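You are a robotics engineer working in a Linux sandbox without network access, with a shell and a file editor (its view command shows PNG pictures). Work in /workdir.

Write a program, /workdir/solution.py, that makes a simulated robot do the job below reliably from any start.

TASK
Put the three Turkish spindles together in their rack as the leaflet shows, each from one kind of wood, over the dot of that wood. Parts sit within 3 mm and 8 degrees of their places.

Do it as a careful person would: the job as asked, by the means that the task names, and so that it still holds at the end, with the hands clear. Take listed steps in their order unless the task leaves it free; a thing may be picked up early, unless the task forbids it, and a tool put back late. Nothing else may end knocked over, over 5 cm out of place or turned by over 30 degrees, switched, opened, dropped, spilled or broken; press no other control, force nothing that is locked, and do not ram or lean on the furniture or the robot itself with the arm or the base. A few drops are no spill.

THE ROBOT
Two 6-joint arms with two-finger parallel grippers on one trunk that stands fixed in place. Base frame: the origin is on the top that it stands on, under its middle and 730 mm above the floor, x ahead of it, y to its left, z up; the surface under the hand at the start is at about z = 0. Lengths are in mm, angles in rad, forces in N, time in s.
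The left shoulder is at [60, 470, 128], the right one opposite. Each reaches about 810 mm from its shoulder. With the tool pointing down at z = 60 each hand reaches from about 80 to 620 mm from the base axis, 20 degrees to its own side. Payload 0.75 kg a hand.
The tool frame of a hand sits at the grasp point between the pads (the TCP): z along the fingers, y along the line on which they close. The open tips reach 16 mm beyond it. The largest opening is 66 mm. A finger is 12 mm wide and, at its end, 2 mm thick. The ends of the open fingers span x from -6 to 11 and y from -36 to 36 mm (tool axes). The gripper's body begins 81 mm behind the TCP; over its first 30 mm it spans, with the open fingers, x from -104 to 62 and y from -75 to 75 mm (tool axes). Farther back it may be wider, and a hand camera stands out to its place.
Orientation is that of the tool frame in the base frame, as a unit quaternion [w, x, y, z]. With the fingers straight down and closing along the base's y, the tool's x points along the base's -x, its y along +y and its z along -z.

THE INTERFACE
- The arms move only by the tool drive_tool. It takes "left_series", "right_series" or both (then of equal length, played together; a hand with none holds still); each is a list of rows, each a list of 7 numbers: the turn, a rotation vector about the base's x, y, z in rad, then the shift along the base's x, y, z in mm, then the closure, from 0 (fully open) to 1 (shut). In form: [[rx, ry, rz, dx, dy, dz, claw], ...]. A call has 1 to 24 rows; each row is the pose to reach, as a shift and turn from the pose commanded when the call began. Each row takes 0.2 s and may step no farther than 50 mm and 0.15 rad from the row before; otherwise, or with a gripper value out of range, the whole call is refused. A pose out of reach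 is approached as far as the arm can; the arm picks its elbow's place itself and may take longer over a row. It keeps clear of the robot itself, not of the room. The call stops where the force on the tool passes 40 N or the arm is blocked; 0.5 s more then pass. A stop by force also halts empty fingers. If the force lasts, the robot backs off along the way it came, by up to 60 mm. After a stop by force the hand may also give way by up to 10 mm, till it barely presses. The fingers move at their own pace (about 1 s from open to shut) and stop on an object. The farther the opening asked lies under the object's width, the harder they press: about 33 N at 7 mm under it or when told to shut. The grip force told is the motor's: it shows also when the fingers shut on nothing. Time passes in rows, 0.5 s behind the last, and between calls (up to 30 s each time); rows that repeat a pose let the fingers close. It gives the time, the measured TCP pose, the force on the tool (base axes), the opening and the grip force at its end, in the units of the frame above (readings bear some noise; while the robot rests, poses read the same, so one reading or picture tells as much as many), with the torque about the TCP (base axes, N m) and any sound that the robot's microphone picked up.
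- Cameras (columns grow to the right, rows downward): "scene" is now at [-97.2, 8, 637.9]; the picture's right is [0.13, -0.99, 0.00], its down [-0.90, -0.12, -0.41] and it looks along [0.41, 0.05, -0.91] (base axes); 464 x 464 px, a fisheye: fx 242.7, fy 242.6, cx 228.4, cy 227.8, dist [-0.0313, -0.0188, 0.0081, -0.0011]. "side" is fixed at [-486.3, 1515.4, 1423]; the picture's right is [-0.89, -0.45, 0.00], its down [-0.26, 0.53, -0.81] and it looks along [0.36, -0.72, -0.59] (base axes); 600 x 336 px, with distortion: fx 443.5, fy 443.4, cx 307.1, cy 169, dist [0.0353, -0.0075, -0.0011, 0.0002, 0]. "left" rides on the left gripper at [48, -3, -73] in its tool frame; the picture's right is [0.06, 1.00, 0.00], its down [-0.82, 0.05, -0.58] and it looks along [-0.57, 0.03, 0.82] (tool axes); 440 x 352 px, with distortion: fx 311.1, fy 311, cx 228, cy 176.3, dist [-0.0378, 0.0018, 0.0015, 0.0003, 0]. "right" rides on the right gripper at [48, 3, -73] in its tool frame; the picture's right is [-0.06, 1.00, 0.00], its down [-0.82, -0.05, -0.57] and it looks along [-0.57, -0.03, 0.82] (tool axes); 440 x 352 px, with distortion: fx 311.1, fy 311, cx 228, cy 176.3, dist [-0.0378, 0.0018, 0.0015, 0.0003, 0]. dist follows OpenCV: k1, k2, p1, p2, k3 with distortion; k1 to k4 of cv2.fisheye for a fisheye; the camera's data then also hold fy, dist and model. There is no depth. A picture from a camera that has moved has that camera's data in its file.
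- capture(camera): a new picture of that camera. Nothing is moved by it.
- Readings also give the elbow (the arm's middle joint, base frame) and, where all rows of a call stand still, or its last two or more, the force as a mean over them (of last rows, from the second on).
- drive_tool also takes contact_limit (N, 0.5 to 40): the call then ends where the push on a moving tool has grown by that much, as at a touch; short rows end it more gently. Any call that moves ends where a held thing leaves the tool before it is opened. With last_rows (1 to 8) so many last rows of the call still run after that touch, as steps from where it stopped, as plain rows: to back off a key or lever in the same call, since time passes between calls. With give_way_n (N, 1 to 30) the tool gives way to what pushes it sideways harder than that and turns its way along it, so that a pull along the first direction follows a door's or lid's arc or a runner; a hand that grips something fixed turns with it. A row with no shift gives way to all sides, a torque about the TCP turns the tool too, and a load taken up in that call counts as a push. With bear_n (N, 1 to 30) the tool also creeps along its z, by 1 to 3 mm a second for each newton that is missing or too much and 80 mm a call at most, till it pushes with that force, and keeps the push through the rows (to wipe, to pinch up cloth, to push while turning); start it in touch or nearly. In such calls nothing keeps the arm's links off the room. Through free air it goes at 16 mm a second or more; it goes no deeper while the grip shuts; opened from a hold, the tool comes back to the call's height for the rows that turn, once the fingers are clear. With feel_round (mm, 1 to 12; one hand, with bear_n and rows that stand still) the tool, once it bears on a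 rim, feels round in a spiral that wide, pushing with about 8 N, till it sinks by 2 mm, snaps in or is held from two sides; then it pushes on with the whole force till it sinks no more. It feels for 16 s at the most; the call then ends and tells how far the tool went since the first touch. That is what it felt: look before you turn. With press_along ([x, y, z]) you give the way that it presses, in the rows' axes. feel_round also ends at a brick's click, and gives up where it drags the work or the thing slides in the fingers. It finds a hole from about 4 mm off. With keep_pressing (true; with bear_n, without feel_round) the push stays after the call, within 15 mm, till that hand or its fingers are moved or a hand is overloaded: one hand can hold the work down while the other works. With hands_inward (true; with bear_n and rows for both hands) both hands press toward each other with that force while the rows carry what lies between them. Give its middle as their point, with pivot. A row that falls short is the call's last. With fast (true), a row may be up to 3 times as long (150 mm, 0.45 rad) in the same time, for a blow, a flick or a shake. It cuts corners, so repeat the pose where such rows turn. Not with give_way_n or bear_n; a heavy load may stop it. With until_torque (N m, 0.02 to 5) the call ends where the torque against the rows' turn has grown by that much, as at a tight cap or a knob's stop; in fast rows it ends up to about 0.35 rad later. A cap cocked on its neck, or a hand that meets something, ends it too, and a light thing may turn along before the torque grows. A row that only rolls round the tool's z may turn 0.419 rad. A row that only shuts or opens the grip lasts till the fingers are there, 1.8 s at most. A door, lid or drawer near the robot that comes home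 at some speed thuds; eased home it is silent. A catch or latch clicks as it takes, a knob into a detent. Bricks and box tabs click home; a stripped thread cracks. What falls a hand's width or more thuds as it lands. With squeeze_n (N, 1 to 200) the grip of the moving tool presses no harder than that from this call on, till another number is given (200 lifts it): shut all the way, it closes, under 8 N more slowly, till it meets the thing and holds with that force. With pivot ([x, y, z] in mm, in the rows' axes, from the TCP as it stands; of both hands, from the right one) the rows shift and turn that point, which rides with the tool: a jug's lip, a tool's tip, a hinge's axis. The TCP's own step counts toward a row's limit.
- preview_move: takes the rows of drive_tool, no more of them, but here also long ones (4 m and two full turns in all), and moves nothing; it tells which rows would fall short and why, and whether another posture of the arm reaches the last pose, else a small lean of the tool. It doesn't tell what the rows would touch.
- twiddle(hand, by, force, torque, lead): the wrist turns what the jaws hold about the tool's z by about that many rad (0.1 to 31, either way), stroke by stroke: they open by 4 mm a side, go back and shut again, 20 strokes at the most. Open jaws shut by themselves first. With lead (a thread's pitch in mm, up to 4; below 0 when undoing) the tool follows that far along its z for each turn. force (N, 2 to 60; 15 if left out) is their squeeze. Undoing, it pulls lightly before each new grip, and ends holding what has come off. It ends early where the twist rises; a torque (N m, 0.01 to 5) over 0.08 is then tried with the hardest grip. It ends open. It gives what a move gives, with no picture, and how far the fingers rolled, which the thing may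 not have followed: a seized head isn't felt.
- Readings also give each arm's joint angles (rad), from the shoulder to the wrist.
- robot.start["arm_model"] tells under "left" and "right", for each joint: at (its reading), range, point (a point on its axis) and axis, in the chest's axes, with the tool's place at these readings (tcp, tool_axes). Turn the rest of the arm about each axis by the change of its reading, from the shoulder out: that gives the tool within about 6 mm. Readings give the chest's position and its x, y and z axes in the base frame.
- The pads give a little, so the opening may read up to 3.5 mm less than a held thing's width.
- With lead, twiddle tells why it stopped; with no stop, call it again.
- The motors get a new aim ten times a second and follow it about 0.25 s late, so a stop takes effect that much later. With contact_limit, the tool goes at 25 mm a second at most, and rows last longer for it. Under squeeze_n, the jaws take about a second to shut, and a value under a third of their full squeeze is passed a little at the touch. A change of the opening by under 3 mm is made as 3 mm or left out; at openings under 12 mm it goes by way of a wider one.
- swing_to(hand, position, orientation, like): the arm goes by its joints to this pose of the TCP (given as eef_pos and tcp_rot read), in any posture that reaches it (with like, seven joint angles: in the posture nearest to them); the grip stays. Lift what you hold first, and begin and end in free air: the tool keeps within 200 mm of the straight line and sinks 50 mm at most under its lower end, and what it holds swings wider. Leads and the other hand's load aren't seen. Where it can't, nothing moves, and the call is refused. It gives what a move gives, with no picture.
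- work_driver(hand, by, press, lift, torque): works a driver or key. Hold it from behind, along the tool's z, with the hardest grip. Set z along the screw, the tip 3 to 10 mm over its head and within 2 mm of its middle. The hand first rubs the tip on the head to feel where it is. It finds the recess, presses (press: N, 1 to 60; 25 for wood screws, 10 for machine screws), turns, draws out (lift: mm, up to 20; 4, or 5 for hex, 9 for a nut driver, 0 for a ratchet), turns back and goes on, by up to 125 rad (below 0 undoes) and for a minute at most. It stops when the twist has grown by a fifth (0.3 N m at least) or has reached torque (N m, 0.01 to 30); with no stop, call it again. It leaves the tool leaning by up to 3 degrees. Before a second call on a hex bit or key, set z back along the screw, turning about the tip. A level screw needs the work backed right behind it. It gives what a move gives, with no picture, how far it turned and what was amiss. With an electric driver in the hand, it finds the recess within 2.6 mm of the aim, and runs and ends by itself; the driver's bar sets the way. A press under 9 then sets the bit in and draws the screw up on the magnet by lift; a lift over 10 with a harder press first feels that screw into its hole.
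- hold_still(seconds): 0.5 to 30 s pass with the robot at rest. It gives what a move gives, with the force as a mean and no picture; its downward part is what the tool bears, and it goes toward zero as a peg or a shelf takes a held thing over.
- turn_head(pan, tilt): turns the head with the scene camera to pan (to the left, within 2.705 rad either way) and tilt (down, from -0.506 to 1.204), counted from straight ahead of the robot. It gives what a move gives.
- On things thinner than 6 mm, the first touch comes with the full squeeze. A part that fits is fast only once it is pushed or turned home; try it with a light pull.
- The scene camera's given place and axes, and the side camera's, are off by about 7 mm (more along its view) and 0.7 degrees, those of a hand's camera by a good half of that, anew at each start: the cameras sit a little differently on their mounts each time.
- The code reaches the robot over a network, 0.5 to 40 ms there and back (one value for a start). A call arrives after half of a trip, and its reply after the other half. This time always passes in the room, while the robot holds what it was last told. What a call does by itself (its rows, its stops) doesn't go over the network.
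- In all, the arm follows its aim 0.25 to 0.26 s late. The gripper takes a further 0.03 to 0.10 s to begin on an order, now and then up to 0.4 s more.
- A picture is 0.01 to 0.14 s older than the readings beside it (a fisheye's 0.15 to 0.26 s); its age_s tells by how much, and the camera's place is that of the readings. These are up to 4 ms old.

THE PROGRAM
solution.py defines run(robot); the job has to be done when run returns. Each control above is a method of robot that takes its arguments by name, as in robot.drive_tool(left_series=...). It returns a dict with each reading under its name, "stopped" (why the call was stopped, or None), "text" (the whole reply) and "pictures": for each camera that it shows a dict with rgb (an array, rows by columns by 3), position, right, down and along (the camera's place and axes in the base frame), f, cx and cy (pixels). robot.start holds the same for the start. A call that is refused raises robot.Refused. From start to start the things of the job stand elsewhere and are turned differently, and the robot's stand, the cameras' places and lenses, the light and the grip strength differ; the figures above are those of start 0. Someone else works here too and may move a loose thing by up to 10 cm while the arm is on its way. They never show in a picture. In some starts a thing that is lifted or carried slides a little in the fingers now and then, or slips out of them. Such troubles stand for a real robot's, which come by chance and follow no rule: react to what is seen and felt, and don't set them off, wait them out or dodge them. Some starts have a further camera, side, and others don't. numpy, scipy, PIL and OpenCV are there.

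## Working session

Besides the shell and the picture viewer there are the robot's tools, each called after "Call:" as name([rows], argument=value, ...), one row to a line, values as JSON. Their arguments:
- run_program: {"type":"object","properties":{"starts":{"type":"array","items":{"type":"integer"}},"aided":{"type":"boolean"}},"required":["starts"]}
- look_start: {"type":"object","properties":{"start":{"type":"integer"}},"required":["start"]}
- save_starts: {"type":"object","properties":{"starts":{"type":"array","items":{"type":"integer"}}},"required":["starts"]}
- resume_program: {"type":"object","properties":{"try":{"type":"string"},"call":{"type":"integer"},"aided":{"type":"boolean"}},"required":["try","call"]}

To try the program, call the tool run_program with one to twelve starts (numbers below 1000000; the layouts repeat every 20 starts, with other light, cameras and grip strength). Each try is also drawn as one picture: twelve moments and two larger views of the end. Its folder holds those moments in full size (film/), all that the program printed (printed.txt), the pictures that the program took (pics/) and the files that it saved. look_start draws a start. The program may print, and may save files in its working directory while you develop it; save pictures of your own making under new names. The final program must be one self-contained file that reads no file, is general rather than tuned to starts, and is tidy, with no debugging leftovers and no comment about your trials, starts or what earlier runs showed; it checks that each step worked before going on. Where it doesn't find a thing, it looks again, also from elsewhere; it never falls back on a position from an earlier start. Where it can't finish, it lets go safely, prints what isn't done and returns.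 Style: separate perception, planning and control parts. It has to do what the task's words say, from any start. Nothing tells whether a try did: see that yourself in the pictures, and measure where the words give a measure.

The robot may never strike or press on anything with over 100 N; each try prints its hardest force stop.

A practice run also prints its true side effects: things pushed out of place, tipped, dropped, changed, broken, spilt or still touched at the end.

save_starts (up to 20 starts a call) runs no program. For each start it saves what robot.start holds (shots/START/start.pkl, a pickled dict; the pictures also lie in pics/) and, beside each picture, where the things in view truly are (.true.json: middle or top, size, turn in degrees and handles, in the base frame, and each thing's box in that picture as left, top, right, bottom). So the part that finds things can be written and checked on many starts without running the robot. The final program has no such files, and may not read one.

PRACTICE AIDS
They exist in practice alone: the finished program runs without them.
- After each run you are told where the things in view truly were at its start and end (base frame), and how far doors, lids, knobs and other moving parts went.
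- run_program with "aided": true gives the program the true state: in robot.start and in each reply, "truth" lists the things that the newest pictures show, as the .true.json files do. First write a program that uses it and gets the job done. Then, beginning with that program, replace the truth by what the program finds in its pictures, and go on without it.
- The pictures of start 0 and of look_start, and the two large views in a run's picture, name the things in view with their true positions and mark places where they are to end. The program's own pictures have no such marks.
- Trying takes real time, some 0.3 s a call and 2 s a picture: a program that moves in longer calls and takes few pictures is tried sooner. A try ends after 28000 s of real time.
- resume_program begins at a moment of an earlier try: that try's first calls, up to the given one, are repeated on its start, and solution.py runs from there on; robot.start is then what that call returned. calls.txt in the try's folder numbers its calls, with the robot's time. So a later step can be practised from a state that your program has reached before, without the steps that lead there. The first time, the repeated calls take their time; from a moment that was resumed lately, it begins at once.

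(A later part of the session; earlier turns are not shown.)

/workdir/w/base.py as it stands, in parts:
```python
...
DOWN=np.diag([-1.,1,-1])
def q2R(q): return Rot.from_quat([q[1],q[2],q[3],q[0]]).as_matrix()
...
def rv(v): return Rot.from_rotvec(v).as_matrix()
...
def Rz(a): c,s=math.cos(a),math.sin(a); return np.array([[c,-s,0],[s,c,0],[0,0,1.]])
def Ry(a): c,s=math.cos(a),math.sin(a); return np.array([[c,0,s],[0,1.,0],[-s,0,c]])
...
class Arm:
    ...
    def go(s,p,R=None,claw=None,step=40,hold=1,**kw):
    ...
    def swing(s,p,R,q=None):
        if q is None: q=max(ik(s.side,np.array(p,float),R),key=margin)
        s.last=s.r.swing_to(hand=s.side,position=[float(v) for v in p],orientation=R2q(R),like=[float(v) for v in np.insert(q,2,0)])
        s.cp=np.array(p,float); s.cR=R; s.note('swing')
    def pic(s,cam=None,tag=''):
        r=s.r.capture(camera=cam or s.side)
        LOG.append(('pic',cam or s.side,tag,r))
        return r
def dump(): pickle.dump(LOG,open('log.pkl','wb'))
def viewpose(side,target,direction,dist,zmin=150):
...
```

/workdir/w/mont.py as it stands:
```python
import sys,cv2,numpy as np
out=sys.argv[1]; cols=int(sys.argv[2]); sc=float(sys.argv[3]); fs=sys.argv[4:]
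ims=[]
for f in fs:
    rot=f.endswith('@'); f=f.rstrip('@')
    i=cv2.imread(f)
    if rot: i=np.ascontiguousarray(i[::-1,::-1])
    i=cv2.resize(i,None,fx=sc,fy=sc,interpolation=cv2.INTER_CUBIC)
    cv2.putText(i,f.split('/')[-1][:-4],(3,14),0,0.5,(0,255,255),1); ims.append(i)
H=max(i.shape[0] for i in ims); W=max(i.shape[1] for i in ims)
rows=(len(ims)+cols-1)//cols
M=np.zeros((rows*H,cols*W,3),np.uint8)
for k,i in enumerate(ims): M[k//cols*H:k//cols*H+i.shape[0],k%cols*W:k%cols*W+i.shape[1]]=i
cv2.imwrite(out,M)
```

View /workdir/w/a.png

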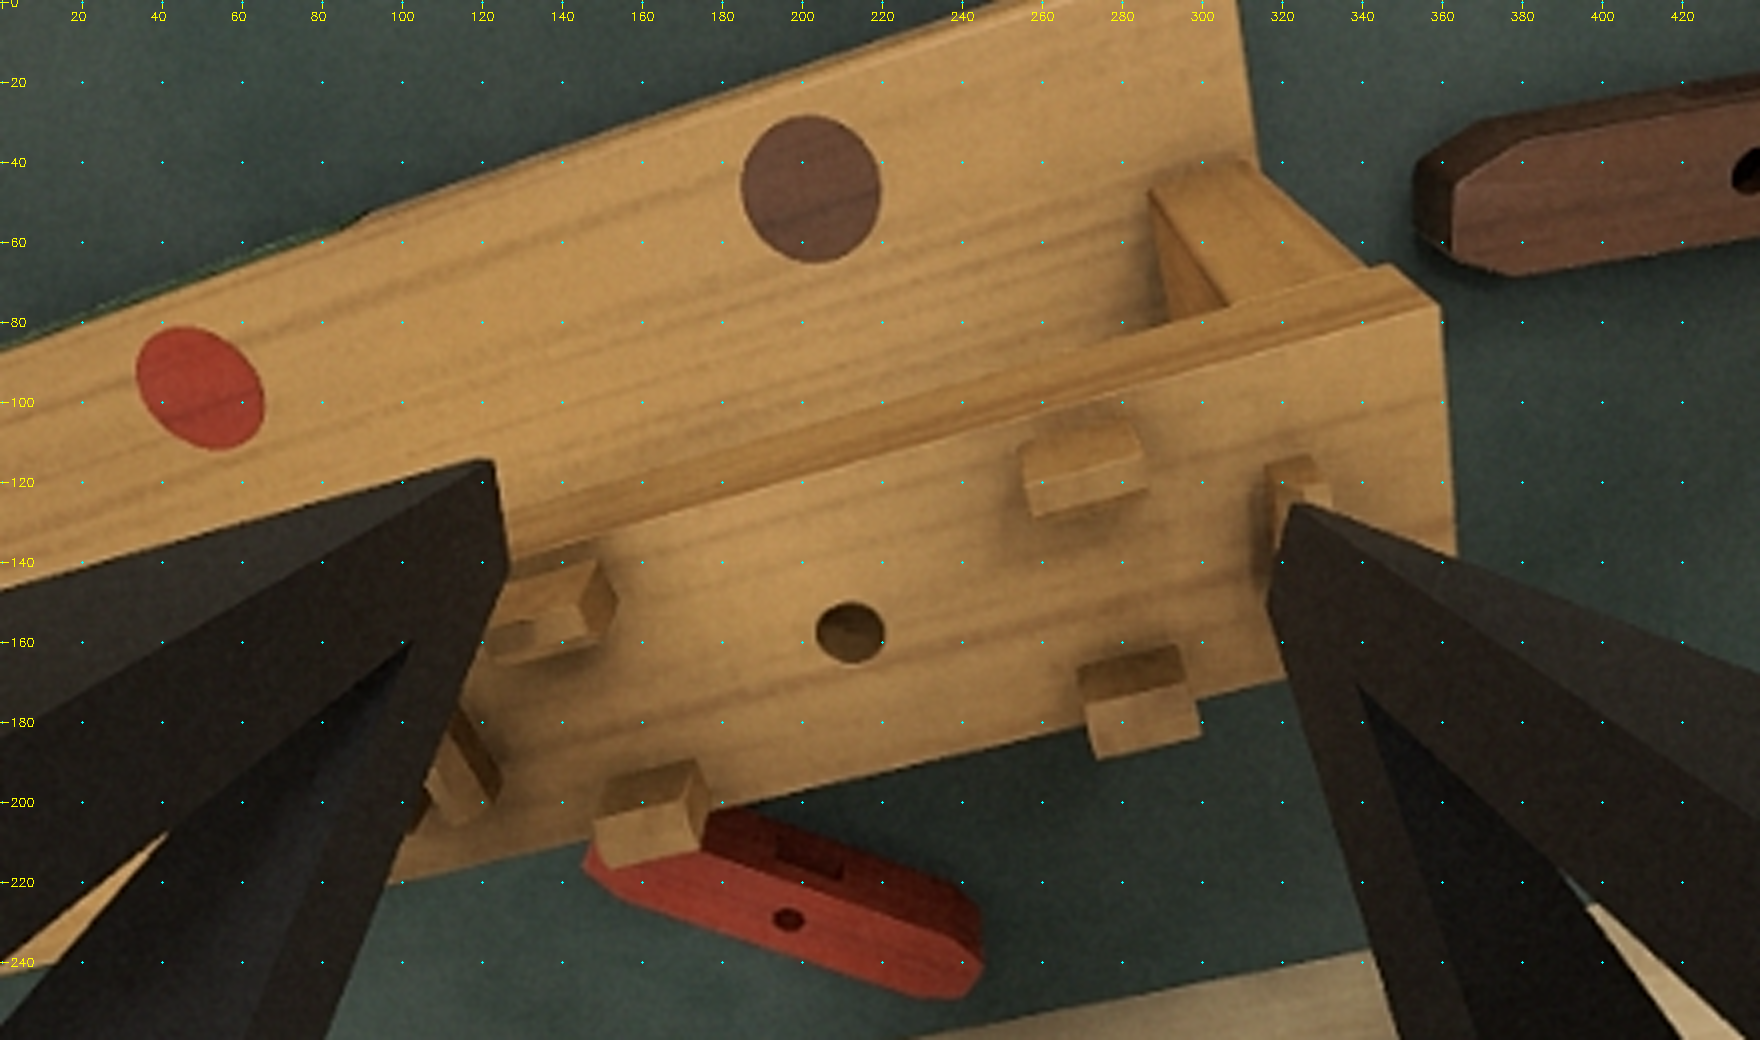

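View /workdir/w/b.png

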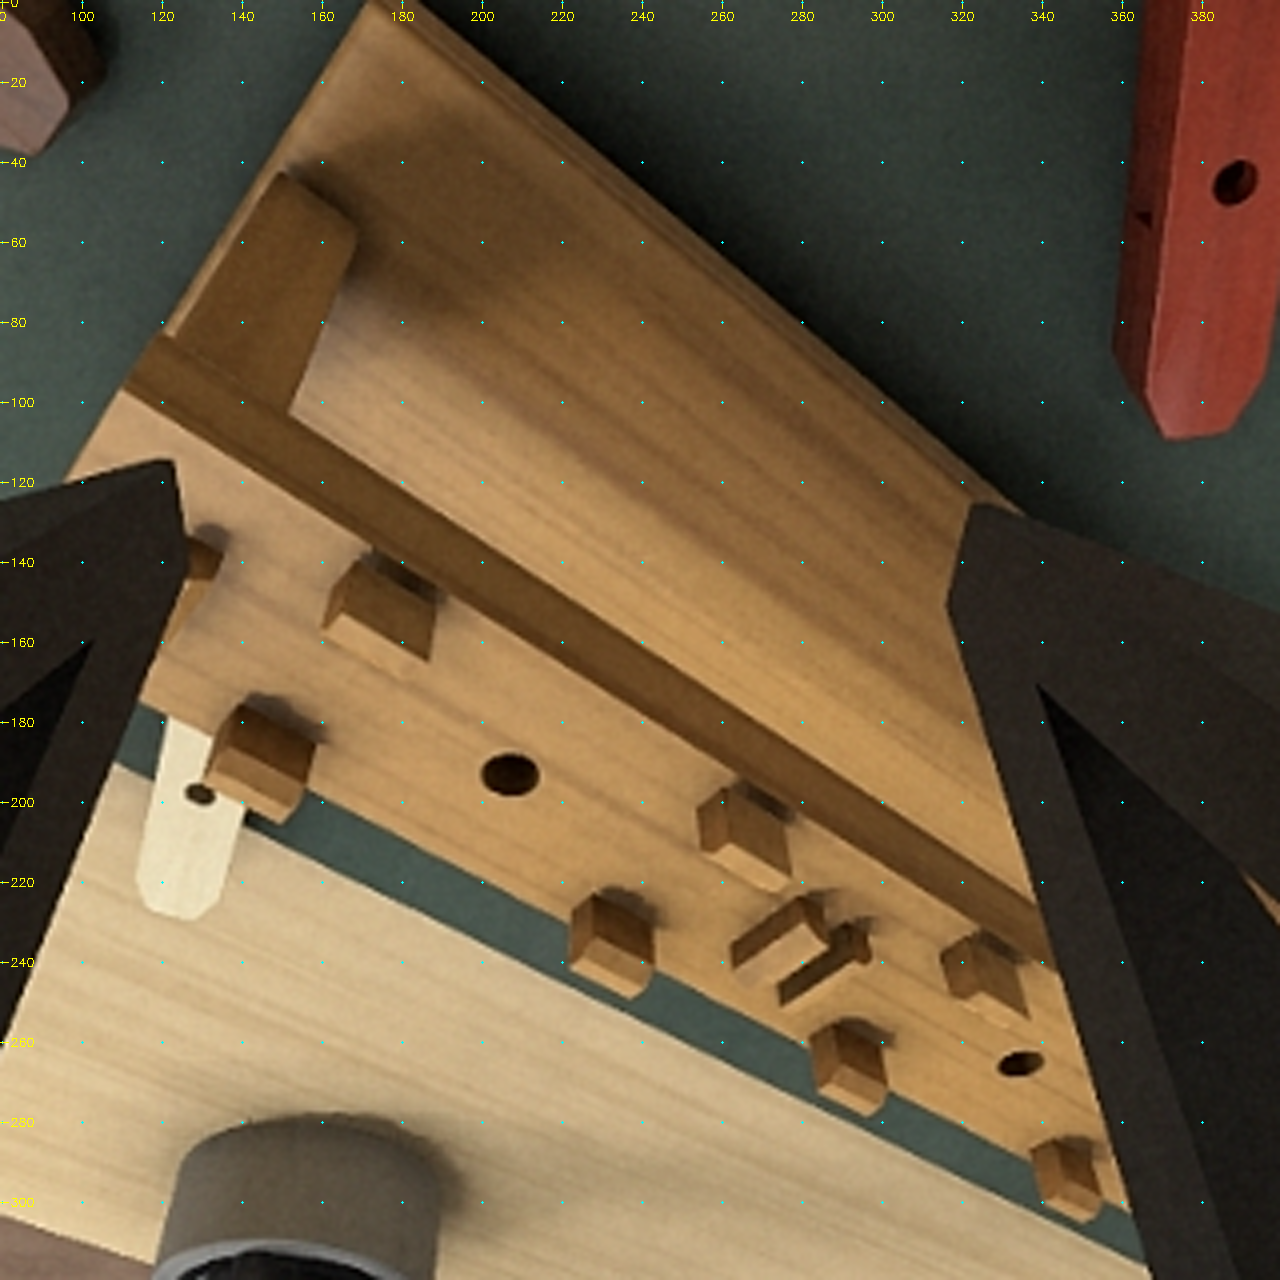

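View /workdir/w/c.png

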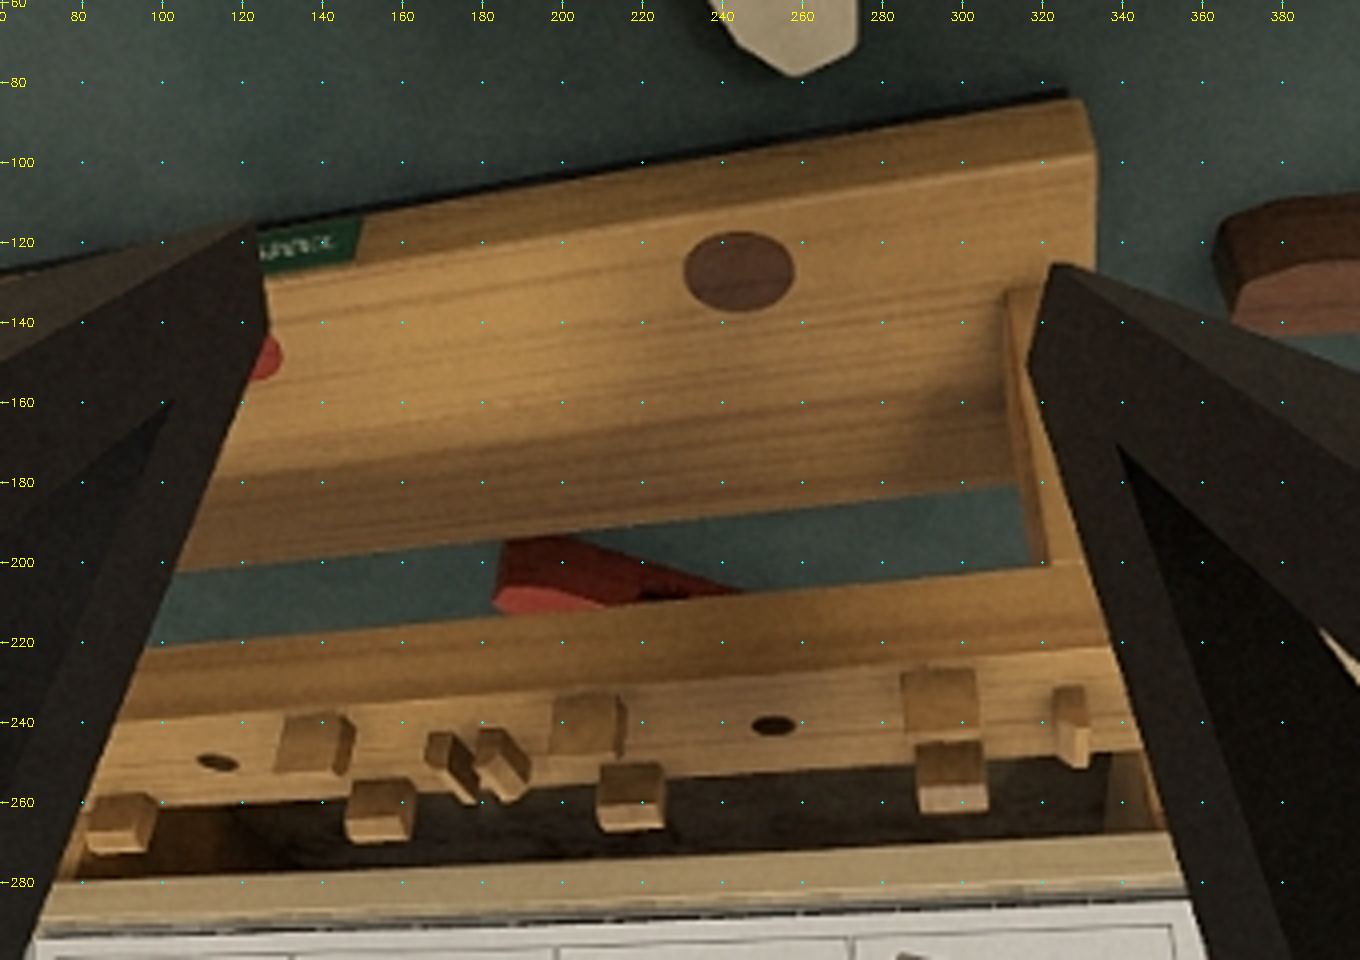

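```bash
cd /workdir; cat > w/ba.py <<'E'
import sys; sys.path.insert(0,'w')
from base import *
import json,cv2
from scipy.optimize import least_squares
def cam(n):
    j=json.load(open(f'runs/005_start0/pics/{n}.json')); 
    return np.array(j['position']),Rot.from_matrix(np.c_[j['right'],j['down'],j['along']]).as_matrix(),np.array([[j['f'],0,j['cx']],[0,j['fy'],j['cy']],[0,0,1]]),np.array(j['dist'])
P0=dict(xo=0,W=22,L=175,T=107,th=12,B=15,pit=110,dx=-30,pw=18,pi=160,po=175,gi=12,go=18,g0=24,g1=36,gh=6,gt=16)
def pts(p):
    g=type('o',(),p); x=g.xo;T=g.T;y=g.pit
    return dict(hw=[x,y,T],hp=[x,0,T],hm=[x,-y,T],dw=[g.dx,y,g.B],dp=[g.dx,0,g.B],dm=[g.dx,-y,g.B],
     tnl=[x-g.W,g.L,T],tnlb=[x-g.W,g.L,T-g.th],tfl=[x+g.W,g.L,T],tflb=[x+g.W,g.L,T-g.th],
     pni=[x-g.pw,g.pi,g.B],pno=[x-g.pw,g.po,g.B],pfi=[x+g.pw,g.pi,g.B],pfo=[x+g.pw,g.po,g.B],
     bnl=[-50,180,g.B],bnr=[-50,-180,g.B],bfl=[50,180,g.B],bfr=[50,-180,g.B],
     a0=[x+g.gi,y+g.g0,T],a1=[x+g.gi,y+g.g1,T],b0=[x+g.gi,y+g.g0,T+g.gh],b1=[x+g.gi,y+g.g1,T+g.gh],c0=[x+g.gt,y+g.g0,117],c1=[x+g.gt,y+g.g1,117],
     a2=[x+g.gi,y-g.g1,T],a3=[x+g.gi,y-g.g0,T],b2=[x+g.gi,y-g.g1,T+g.gh],b3=[x+g.gi,y-g.g0,T+g.gh],c2=[x+g.gt,y-g.g1,117],c3=[x+g.gt,y-g.g0,117],o3=[x+g.go,y-g.g0,T],
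     n0=[x-g.go,y+g.g0,T],n1=[x-g.go,y+g.g1,T],n3=[x-g.go,y-g.g0,T],m3=[x-g.gi,y-g.g0,T])
def Z(d,x0,y0,s): return {k:(x0+v[0]/s-.5,y0+v[1]/s-.5) for k,v in d.items()}
obs={'016_left':Z(dict(dw=(811,189),dp=(200,388),hw=(850,632),tnl=(1441,305),tnlb=(1393,265),pni=(1150,192),pno=(1248,160),a0=(1076,668),a1=(1176,643),b0=(1083,712),b1=(1186,682),c0=(1096,760),c1=(1201,733),a2=(607,781),a3=(694,759),b2=(594,820),b3=(684,798),c2=(606,868),c3=(700,850),o3=(709,806),n0=(1017,447),n1=(1130,420),n3=(597,560),m3=(618,600)),0,0,4),
'025_left':Z(dict(hw=(510,775),hp=(1021,1063),tfl=(122,388),tflb=(160,334),pfo=(281,172),pfi=(358,232),bfl=(368,2)),80,0,4),
'023_left':Z(dict(bnl=(1098,150),dw=(739,271),hw=(773,725),hp=(217,762),n0=(900,668),n1=(975,666)),60,60,4),
'014_left':Z(dict(hw=(375,320),hp=(657,216),tfl=(139,343),tnl=(182,463),bfl=(167,243)),0,0,1.5),
'021_left':Z(dict(hp=(306,839),dp=(199,784),dm=(255,959),bnr=(255,1043),bfr=(398,988)),0,-352,1.5),
'018_left':Z(dict(hw=(1546,134),hp=(1689,437),bnl=(1381,35)),-880,0,1.5),
'052_right':Z(dict(hm=(1065,1338),hp=(828,1540),bfr=(1105,1135)),-440,-704,1.5)}
K=list(P0); C={n:cam(n) for n in obs}
def res(v):
    p=dict(zip(K,v)); X=pts(p); r=[]
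    for i,(n,o) in enumerate(obs.items()):
        c,R,Km,D=C[n]; d=v[len(K)+6*i:][:6]; R=rv(d[:3])@R; c=c+d[3:]
        Y=(np.array([X[k] for k in o])+[315,20,9]-c)@R
        u=cv2.projectPoints(Y,np.zeros(3),np.zeros(3),Km,D)[0][:,0]
        r+=list((u-np.array(list(o.values()))).ravel())+list(d[:3]/0.1)+list(d[3:]/15)
    return r
s=least_squares(res,np.r_[list(P0.values()),np.zeros(6*len(obs))],loss='soft_l1')
print({k:round(float(x),1) for k,x in zip(K,s.x)}); print(np.abs(s.fun).round(1))
for i,n in enumerate(obs): d=s.x[len(K)+6*i:][:6]; print(n,np.degrees(d[:3]).round(1),d[3:].round(1))
E
python3 w/ba.py
```

```text
{'xo': 0.2, 'W': 19.9, 'L': 180.8, 'T': 106.2, 'th': 15.4, 'B': 24.9, 'pit': 112.4, 'dx': -33.9, 'pw': 19.3, 'pi': 163.3, 'po': 178.6, 'gi': 11.8, 'go': 17.1, 'g0': 24.2, 'g1': 36.2, 'gh': 8.1, 'gt': 17.3}
[0.1 0.2 0.1 0.1 0.1 0.7 0.3 0.4 0.3 0.2 0.1 0.6 0.3 0.3 0.  0.1 0.1 0.3
 0.1 1.4 0.5 0.  0.1 0.3 0.1 0.6 0.  0.2 0.2 0.1 0.3 0.2 0.  0.4 0.2 0.3
 0.5 0.4 0.4 3.6 0.  0.1 0.4 0.8 0.2 0.2 0.2 0.1 0.2 0.3 0.  0.2 0.4 0.6
 0.6 0.  0.1 0.2 0.3 0.4 0.5 0.7 0.7 0.2 0.1 0.1 1.4 0.4 0.3 0.3 0.  0.4
 0.4 0.4 0.2 0.1 0.1 0.3 0.1 0.  0.  0.  0.1 0.6 0.1 0.4 0.  0.5 0.1 0.2
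 0.5 0.4 0.7 2.3 0.6 0.  0.2 1.5 2.6 0.5 3.8 0.9 0.2 0.8 0.  0.8 0.1 0.6
 0.1 0.1 0.2 0.1 0.3 1.1 0.4 0.3 0.  0.2 0.1 0.4 0.  0.1 0.5 0.5 0.  0.
 0.  0.  0.  0.  0.  0.4 0.1 0.2 0.4 0.4 0.  0.  0.  0.  0.  0.  0.  0.3
 0.6 0.2 1.  0.2]
016_left [-1.   2.   0.2] [-3.3  5.9  8.3]
025_left [-1.9  1.5  0.2] [5.5 5.6 6. ]
023_left [0.3 2.6 0.3] [-3.5  7.7  6.4]
014_left [1.  4.5 0.1] [11.8  1.5  8.4]
021_left [-0.4  2.2  0.2] [1.8 8.1 7. ]
018_left [-0.2  2.5  0.5] [3.1 5.4 6.4]
052_right [ 0.1 -1.5  3.3] [-3.  14.5  2.7]
```

```bash
cd /workdir; cat w/base.py > solution.py; cat >> solution.py <<'E'
def run(robot):
    L=Arm(robot,'left'); Rr=Arm(robot,'right')
    def look(A,t,d,dist,tag,zmin=150):
        b=viewpose(A.side,t,d,dist,zmin)
        if b is None or b[0]<0.05: print('skip',t,d); return
        try: A.swing(b[1],b[2],b[3])
        except robot.Refused as e: print('refused',e); return
        A.pic(tag=tag)
    L.go([250,130,260],DOWN); Rr.go([250,-250,280],DOWN)
    look(Rr,[250,130,320],[0,1,0],260,'grip')
    for a in (0.8,1.57,-0.8,-1.57):
        L.go([250,130,260],Rz(a)@DOWN); Rr.pic(tag='grip')
    L.go([250,130,260],Rz(-1.57)@DOWN,claw=0.7,hold=5); Rr.pic(tag='grip')
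    look(Rr,[250,130,260],[0,1,0],130,'grip')
    L.go([250,130,260],DOWN); Rr.pic(tag='grip')
    L.go([250,130,260],Rz(0.8)@DOWN,claw=0,hold=5); Rr.pic(tag='grip')
    Rr.swing([250,-300,280],DOWN)
    L.go([300,330,250],DOWN,claw=0)
    # thick close-ups
    for p,R in (([320,277,75],Rz(-1.45)@DOWN),([310,290,60],Rz(-0.1)@DOWN),([290,290,55],Rz(-0.1)@Ry(-0.5)@DOWN)):
        L.go(p,R); L.pic(tag='thick')
    L.go([300,330,250],DOWN)
    Rr.go([275,-330,100],DOWN)
    for p,R in (([275,-310,55],DOWN),([275,-330,50],Rz(1.57)@DOWN),([275,-340,45],Rz(1.57)@Ry(-0.6)@DOWN)):
        Rr.go(p,R); Rr.pic(tag='thin')
    Rr.go([275,-340,200],Rz(1.57)@DOWN)
    Rr.go([340,-324,220],DOWN)
    Rr.go([380,-324,150],Ry(-0.5)@DOWN); Rr.pic(tag='shaft')
    Rr.go([365,-324,115],Ry(-0.8)@DOWN); Rr.pic(tag='shaft')
    Rr.go([340,-324,220],DOWN)
    dump()
E
P=runs/005_start0/pics; python3 w/mont.py w/a.png 3 1.4 $P/0{32,35,37,39,42}_left.png $P/059_right.png
```

```text
(no output)
```

Call:
run_program(starts=[0], aided=true)

```text
start 0: the program ran to its end; ended at 56 s after 42 calls; force stops 0; side effects: none; picture: runs/006_start0/film.png
truly, at the start (base frame, mm): walnut thick arm middle [320.0, 277.0, 19.0], turned 84.0 degrees; walnut thin arm middle [275.0, -310.0, 19.0], turned -90.0 degrees; walnut shaft middle [406.0, -264.0, 72.0], turned -90.0 degrees; padauk thick arm middle [431.0, 74.0, 19.0], turned -131.0 degrees; padauk thin arm middle [275.0, -210.0, 19.0], turned -90.0 degrees; padauk shaft middle [404.0, -324.0, 72.0], turned -90.0 degrees; maple thick arm middle [195.0, 140.0, 19.0], turned 18.0 degrees; maple thin arm middle [275.0, -260.0, 19.0], turned -90.0 degrees; maple shaft middle [406.0, -204.0, 72.0], turned -90.0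 degrees; spindle rack middle [315.0, 20.0, 68.0], turned -90.0 degrees; spindle rack kit board middle [335.0, 20.0, 27.0], turned -90.0 degrees; spindle rack leaflet middle [621.0, 20.0, 213.0], turned -90.0 degrees
truly, at the end (base frame, mm): walnut thick arm middle [320.0, 277.0, 19.0], turned 84.0 degrees; walnut thin arm middle [275.0, -310.0, 19.0], turned -90.0 degrees; walnut shaft middle [406.0, -264.0, 72.0], turned -90.0 degrees; padauk thick arm middle [431.0, 74.0, 19.0], turned -131.0 degrees; padauk thin arm middle [275.0, -210.0, 19.0], turned -90.0 degrees; padauk shaft middle [404.0, -324.0, 72.0], turned -90.0 degrees; maple thick arm middle [195.0, 140.0, 19.0], turned 18.0 degrees; maple thin arm middle [275.0, -260.0, 19.0], turned -90.0 degrees; maple shaft middle [406.0, -204.0, 72.0], turned -90.0 degrees; spindle rack middle [315.0, 20.0, 68.0], turned -90.0 degrees; spindle rack kit board middle [335.0, 20.0, 27.0], turned -90.0 degrees; spindle rack leaflet middle [621.0, 20.0, 213.0], turned -90.0 degrees
refused it found no way there; nothing moved
```

View /workdir/w/a.png

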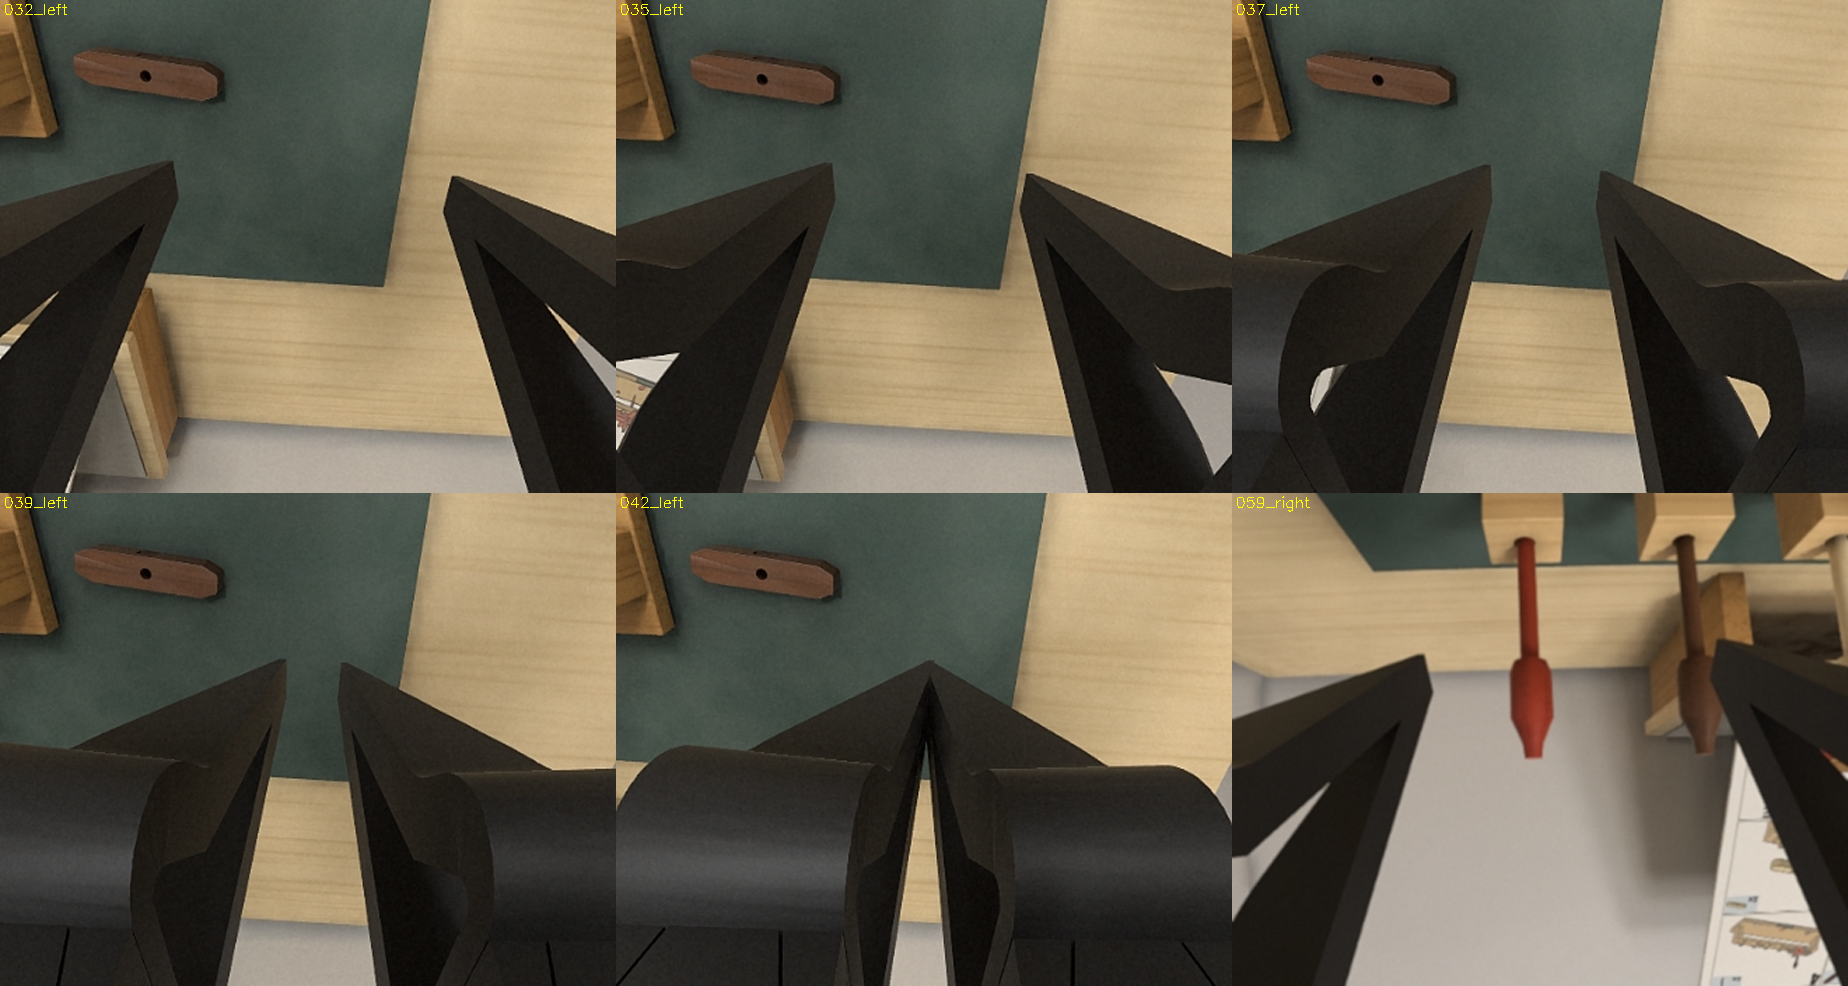

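```bash
cd /workdir; P=runs/006_start0/pics; ls $P/*.png | xargs -n1 basename | tr '\n' ' '; python3 w/mont.py w/a.png 4 1.1 $(ls $P/*right.png | sed -n 2,9p);  python3 w/mont.py w/b.png 3 1.5 $(ls $P/*left.png | sed -n 2,4p) $(ls $P/*right.png | tail -5)
```

```text
000_left.png 000_right.png 000_scene.png 000_side.png 005_right.png 008_right.png 010_right.png 013_right.png 015_right.png 018_right.png 020_right.png 023_right.png 028_left.png 031_left.png 033_left.png 038_right.png 040_right.png 042_right.png 047_right.png 050_right.png 
```

View /workdir/w/a.png

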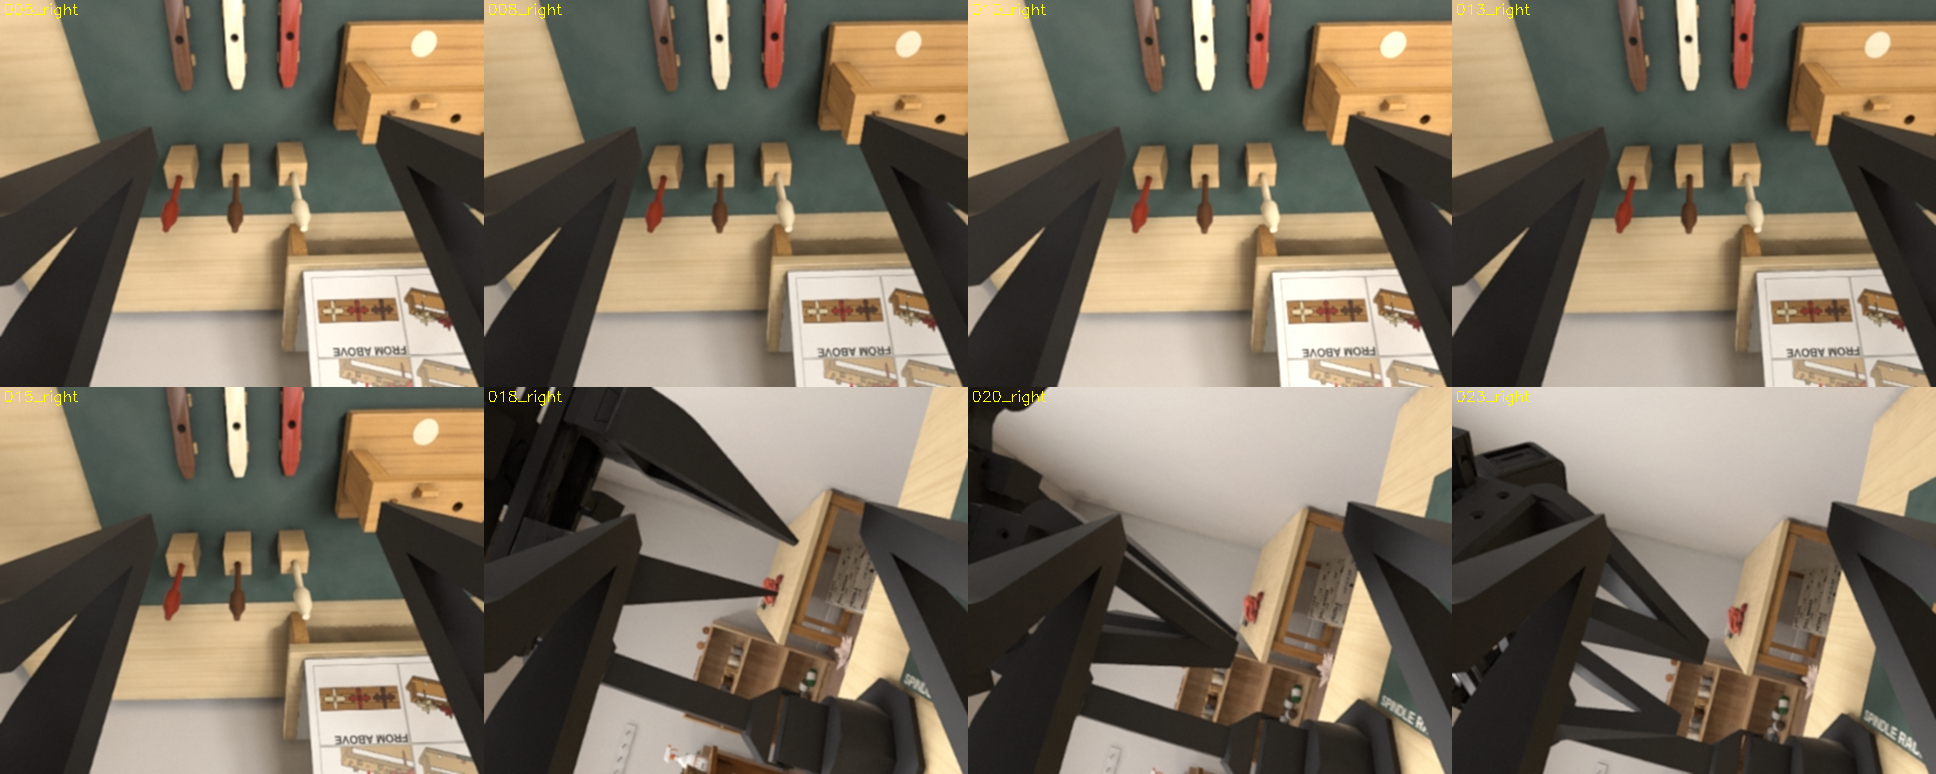

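View /workdir/w/b.png

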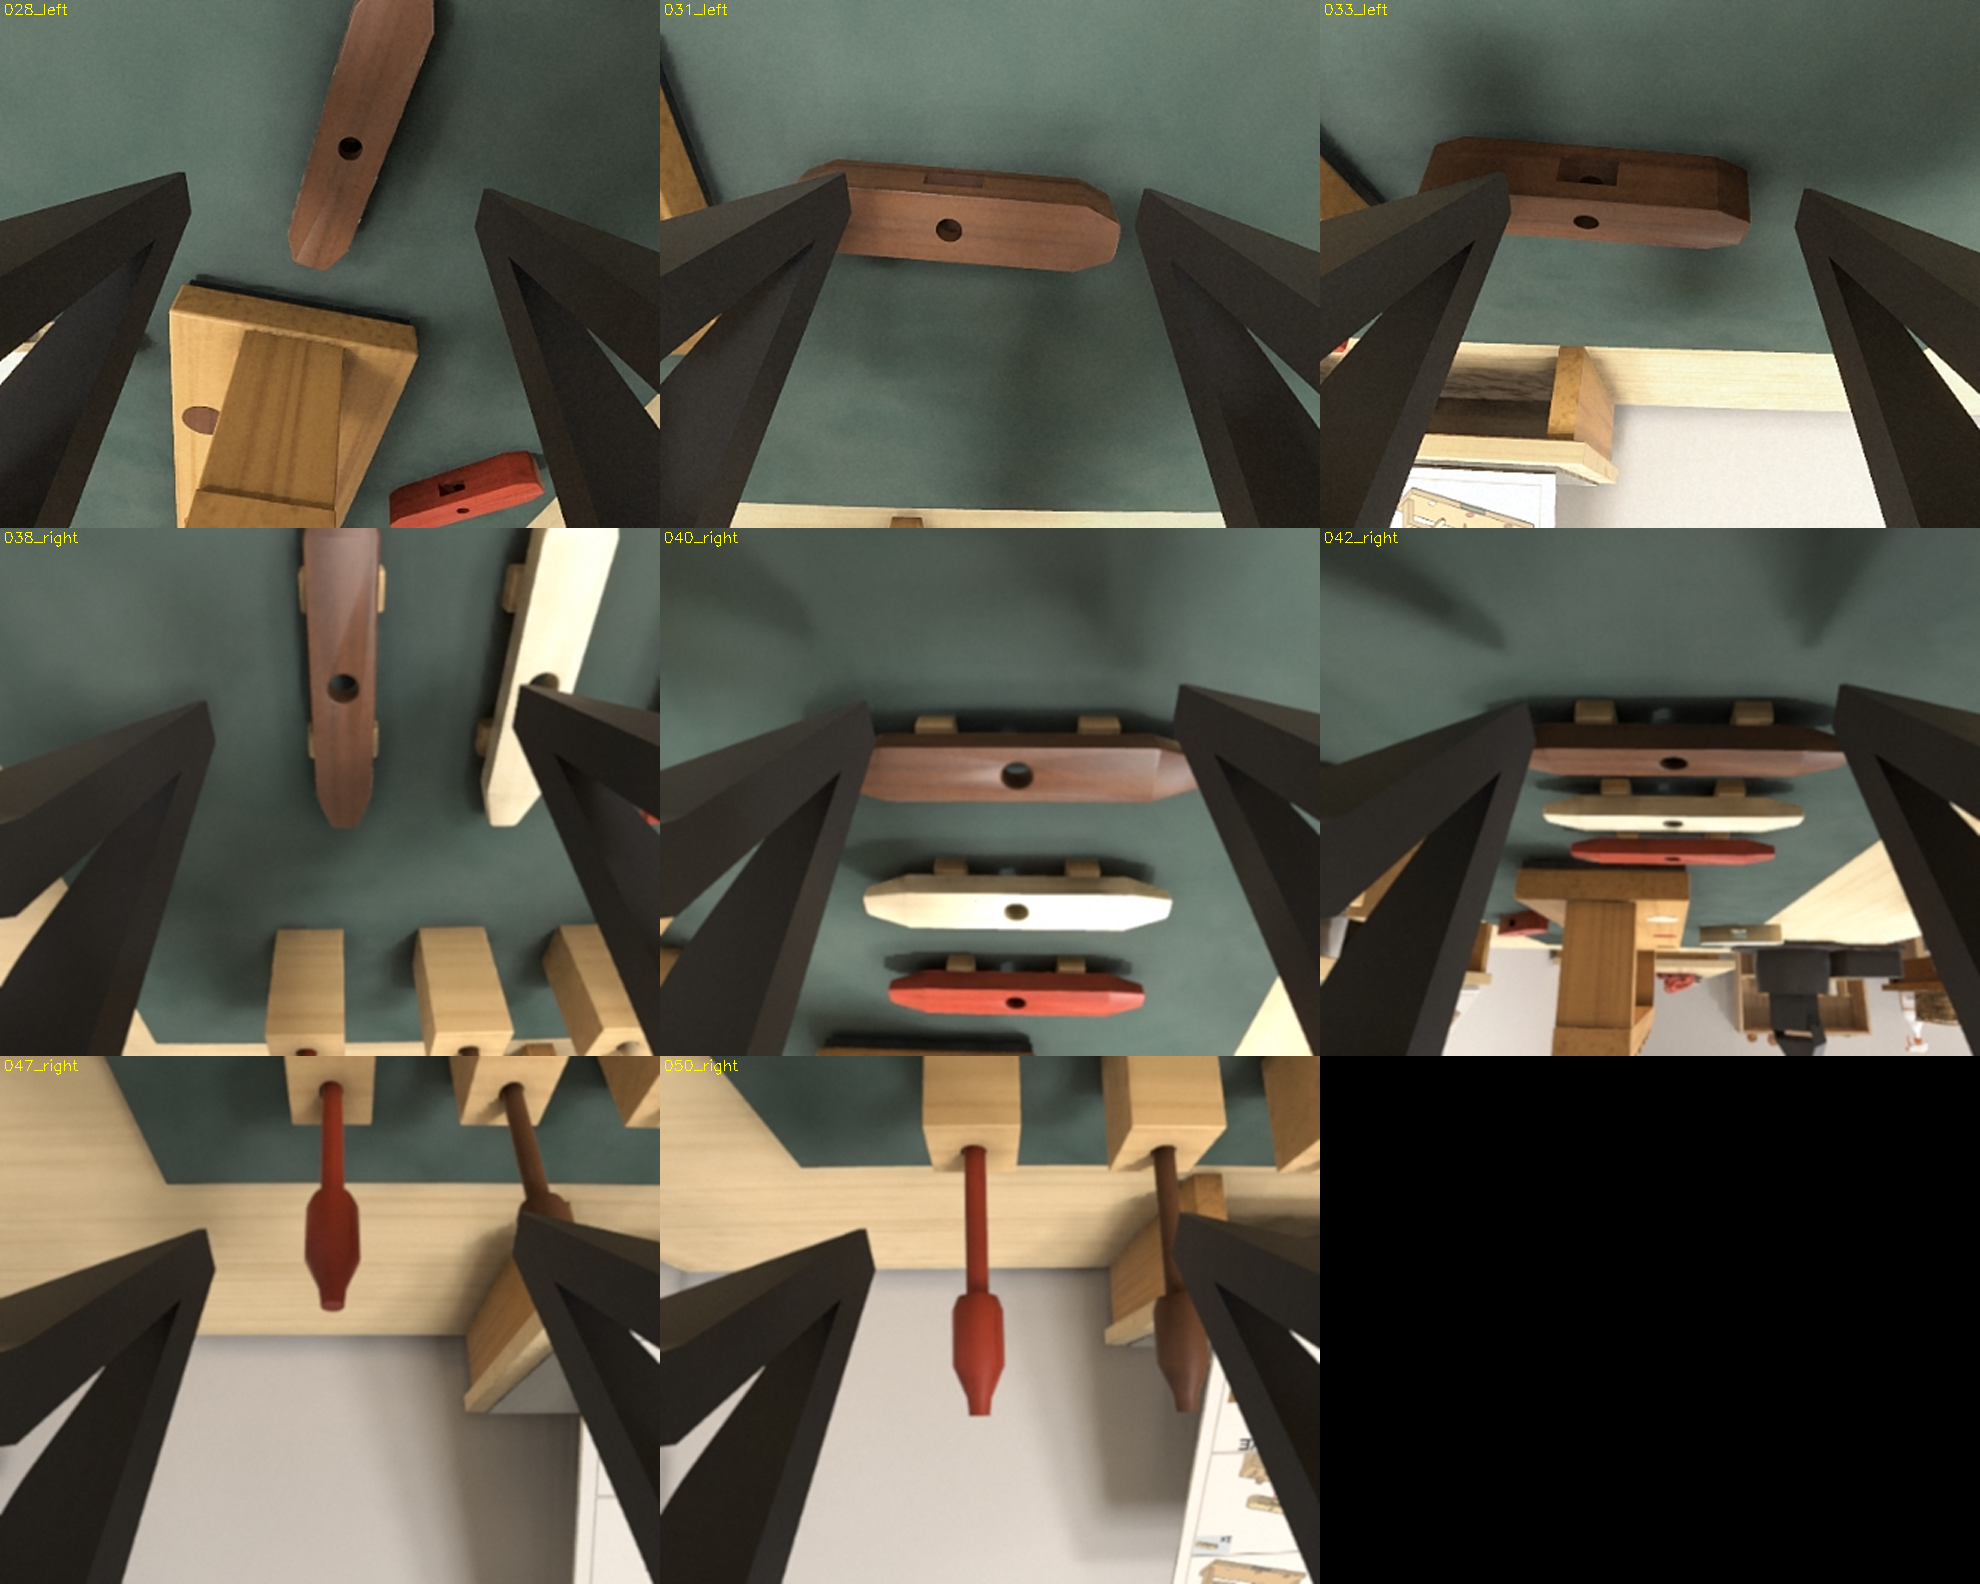

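```bash
cd /workdir; cat > w/fing.py <<'E'
import sys; sys.path.insert(0,'w')
from base import *
import cv2
L=pickle.load(open('runs/005_start0/log.pkl','rb'))
for i,e in enumerate(L):
    if e[0]=='pic' and e[2]=='finger':
        r=L[i-1][4]; print(L[i-1][2].round(),r['left_width'],r['left_eef_pos'],r['left_tcp_rot'],r['left_joint angles'])
        c=e[3]['pictures']['left']; R=q2R(r['left_tcp_rot']); print('   ',(R.T@(c['position']-r['left_eef_pos'])).round(2))
for s in range(0,20,2):
    d=pickle.load(open(f'shots/{s}/start.pkl','rb'))
    for side in ('left','right'):
        m=d['arm_model'][side]; R=q2R(d[side+'_tcp_rot']); c=d['pictures'][side]
        print(s,side,(R.T@(c['position']-d[side+'_eef_pos'])).round(1),(R.T@c['along']).round(3),(R.T@c['right']).round(3),c['f'],c['cx'],c['cy'],c['dist'],c['rgb'].shape)
E
python3 w/fing.py; python3 w/mont.py w/a.png 5 0.9 $(for s in 0 1 2 3 4 5 6 7 8 9; do echo shots/$s/pics/000_left.png shots/$s/pics/000_right.png; done)
```

```text
[300. 400. 250.] 66.0 [303.6, 399.1, 245.2] [-0.007, 0.001, 1.0, 0.003] [0.286, -0.337, 0.0, 1.862, -0.003, 1.632, 0.284]
    [ 47.21  -2.96 -72.06]
[300. 400. 250.] 45.9 [302.5, 399.1, 244.7] [-0.009, 0.001, 1.0, 0.004] [0.286, -0.337, 0.0, 1.862, 0.0, 1.635, 0.284]
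    [ 46.91  -2.51 -72.59]
[300. 400. 250.] 25.8 [302.2, 399.2, 244.6] [-0.009, 0.001, 1.0, 0.004] [0.286, -0.339, 0.0, 1.864, 0.0, 1.637, 0.284]
    [ 46.81  -2.51 -72.49]
[300. 400. 250.] 12.9 [302.0, 399.3, 244.4] [-0.009, 0.001, 1.0, 0.004] [0.286, -0.339, 0.0, 1.864, 0.0, 1.637, 0.284]
    [ 46.81  -2.91 -72.49]
[300. 400. 250.] 0.0 [301.7, 399.2, 244.3] [-0.009, 0.0, 1.0, 0.004] [0.286, -0.339, 0.0, 1.866, 0.0, 1.637, 0.284]
    [ 46.61  -2.62 -72.6 ]
0 left [ 47.1  -2.5 -72.3] [-0.574  0.032  0.818] [0.058 0.998 0.001] 311.1 228.0 176.3 [-0.0378  0.0018  0.0015  0.0003  0.    ] (352, 440, 3)
0 right [ 47.1   2.1 -73.4] [-0.574 -0.036  0.818] [-0.061  0.998  0.001] 311.1 228.0 176.3 [-0.0378  0.0018  0.0015  0.0003  0.    ] (352, 440, 3)
2 left [ 48.3  -2.  -72.1] [-0.573  0.034  0.819] [0.06  0.998 0.   ] 311.1 228.0 176.3 [-0.0378  0.0018  0.0015  0.0003  0.    ] (352, 440, 3)
2 right [ 46.2   3.  -73.6] [-0.572 -0.035  0.82 ] [-0.061  0.998  0.001] 311.1 228.0 176.3 [-0.0378  0.0018  0.0015  0.0003  0.    ] (352, 440, 3)
4 left [ 48.2  -3.5 -72.8] [-0.575  0.033  0.818] [0.057 0.998 0.   ] 311.1 228.0 176.3 [-0.0378  0.0018  0.0015  0.0003  0.    ] (352, 440, 3)
4 right [ 48.6   3.5 -73.5] [-0.575 -0.036  0.817] [-0.062  0.998  0.001] 311.1 228.0 176.3 [-0.0378  0.0018  0.0015  0.0003  0.    ] (352, 440, 3)
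6 left [ 47.5  -3.7 -72.5] [-0.572  0.035  0.819] [ 0.06   0.998 -0.   ] 311.1 228.0 176.3 [-0.0378  0.0018  0.0015  0.0003  0.    ] (352, 440, 3)
6 right [ 48.5   2.7 -73.8] [-0.573 -0.036  0.819] [-0.062  0.998  0.001] 311.1 228.0 176.3 [-0.0378  0.0018  0.0015  0.0003  0.    ] (352, 440, 3)
8 left [ 46.4  -3.4 -69. ] [-0.574  0.033  0.818] [0.059 0.998 0.001] 311.1 228.0 176.3 [-0.0378  0.0018  0.0015  0.0003  0.    ] (352, 440, 3)
8 right [ 48.7   3.7 -73.5] [-0.575 -0.035  0.817] [-0.06   0.998  0.001] 311.1 228.0 176.3 [-0.0378  0.0018  0.0015  0.0003  0.    ] (352, 440, 3)
10 left [ 47.8  -2.  -72.2] [-0.574  0.034  0.818] [ 0.059  0.998 -0.   ] 311.1 228.0 176.3 [-0.0378  0.0018  0.0015  0.0003  0.    ] (352, 440, 3)
10 right [ 46.8   2.6 -73.5] [-0.574 -0.034  0.818] [-0.061  0.998 -0.001] 311.1 228.0 176.3 [-0.0378  0.0018  0.0015  0.0003  0.    ] (352, 440, 3)
12 left [ 48.4  -2.2 -72.2] [-0.574  0.035  0.818] [ 0.06   0.998 -0.001] 311.1 228.0 176.3 [-0.0378  0.0018  0.0015  0.0003  0.    ] (352, 440, 3)
12 right [ 46.7   3.6 -73.7] [-0.574 -0.036  0.818] [-0.06   0.998  0.002] 311.1 228.0 176.3 [-0.0378  0.0018  0.0015  0.0003  0.    ] (352, 440, 3)
14 left [ 47.   -3.6 -72.5] [-0.574  0.036  0.818] [ 0.061  0.998 -0.001] 311.1 228.0 176.3 [-0.0378  0.0018  0.0015  0.0003  0.    ] (352, 440, 3)
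14 right [ 48.4   2.1 -73.6] [-0.573 -0.033  0.819] [-0.058  0.998 -0.   ] 311.1 228.0 176.3 [-0.0378  0.0018  0.0015  0.0003  0.    ] (352, 440, 3)
16 left [ 47.   -2.8 -72.3] [-0.574  0.035  0.818] [ 0.06   0.998 -0.   ] 311.1 228.0 176.3 [-0.0378  0.0018  0.0015  0.0003  0.    ] (352, 440, 3)
16 right [ 47.6   2.3 -73.1] [-0.574 -0.035  0.818] [-0.059  0.998  0.001] 311.1 228.0 176.3 [-0.0378  0.0018  0.0015  0.0003  0.    ] (352, 440, 3)
18 left [ 48.2  -2.4 -72.5] [-0.573  0.034  0.819] [0.06  0.998 0.   ] 311.1 228.0 176.3 [-0.0378  0.0018  0.0015  0.0003  0.    ] (352, 440, 3)
18 right [ 47.2   3.8 -73.7] [-0.573 -0.035  0.819] [-0.059  0.998  0.001] 311.1 228.0 176.3 [-0.0378  0.0018  0.0015  0.0003  0.    ] (352, 440, 3)
```

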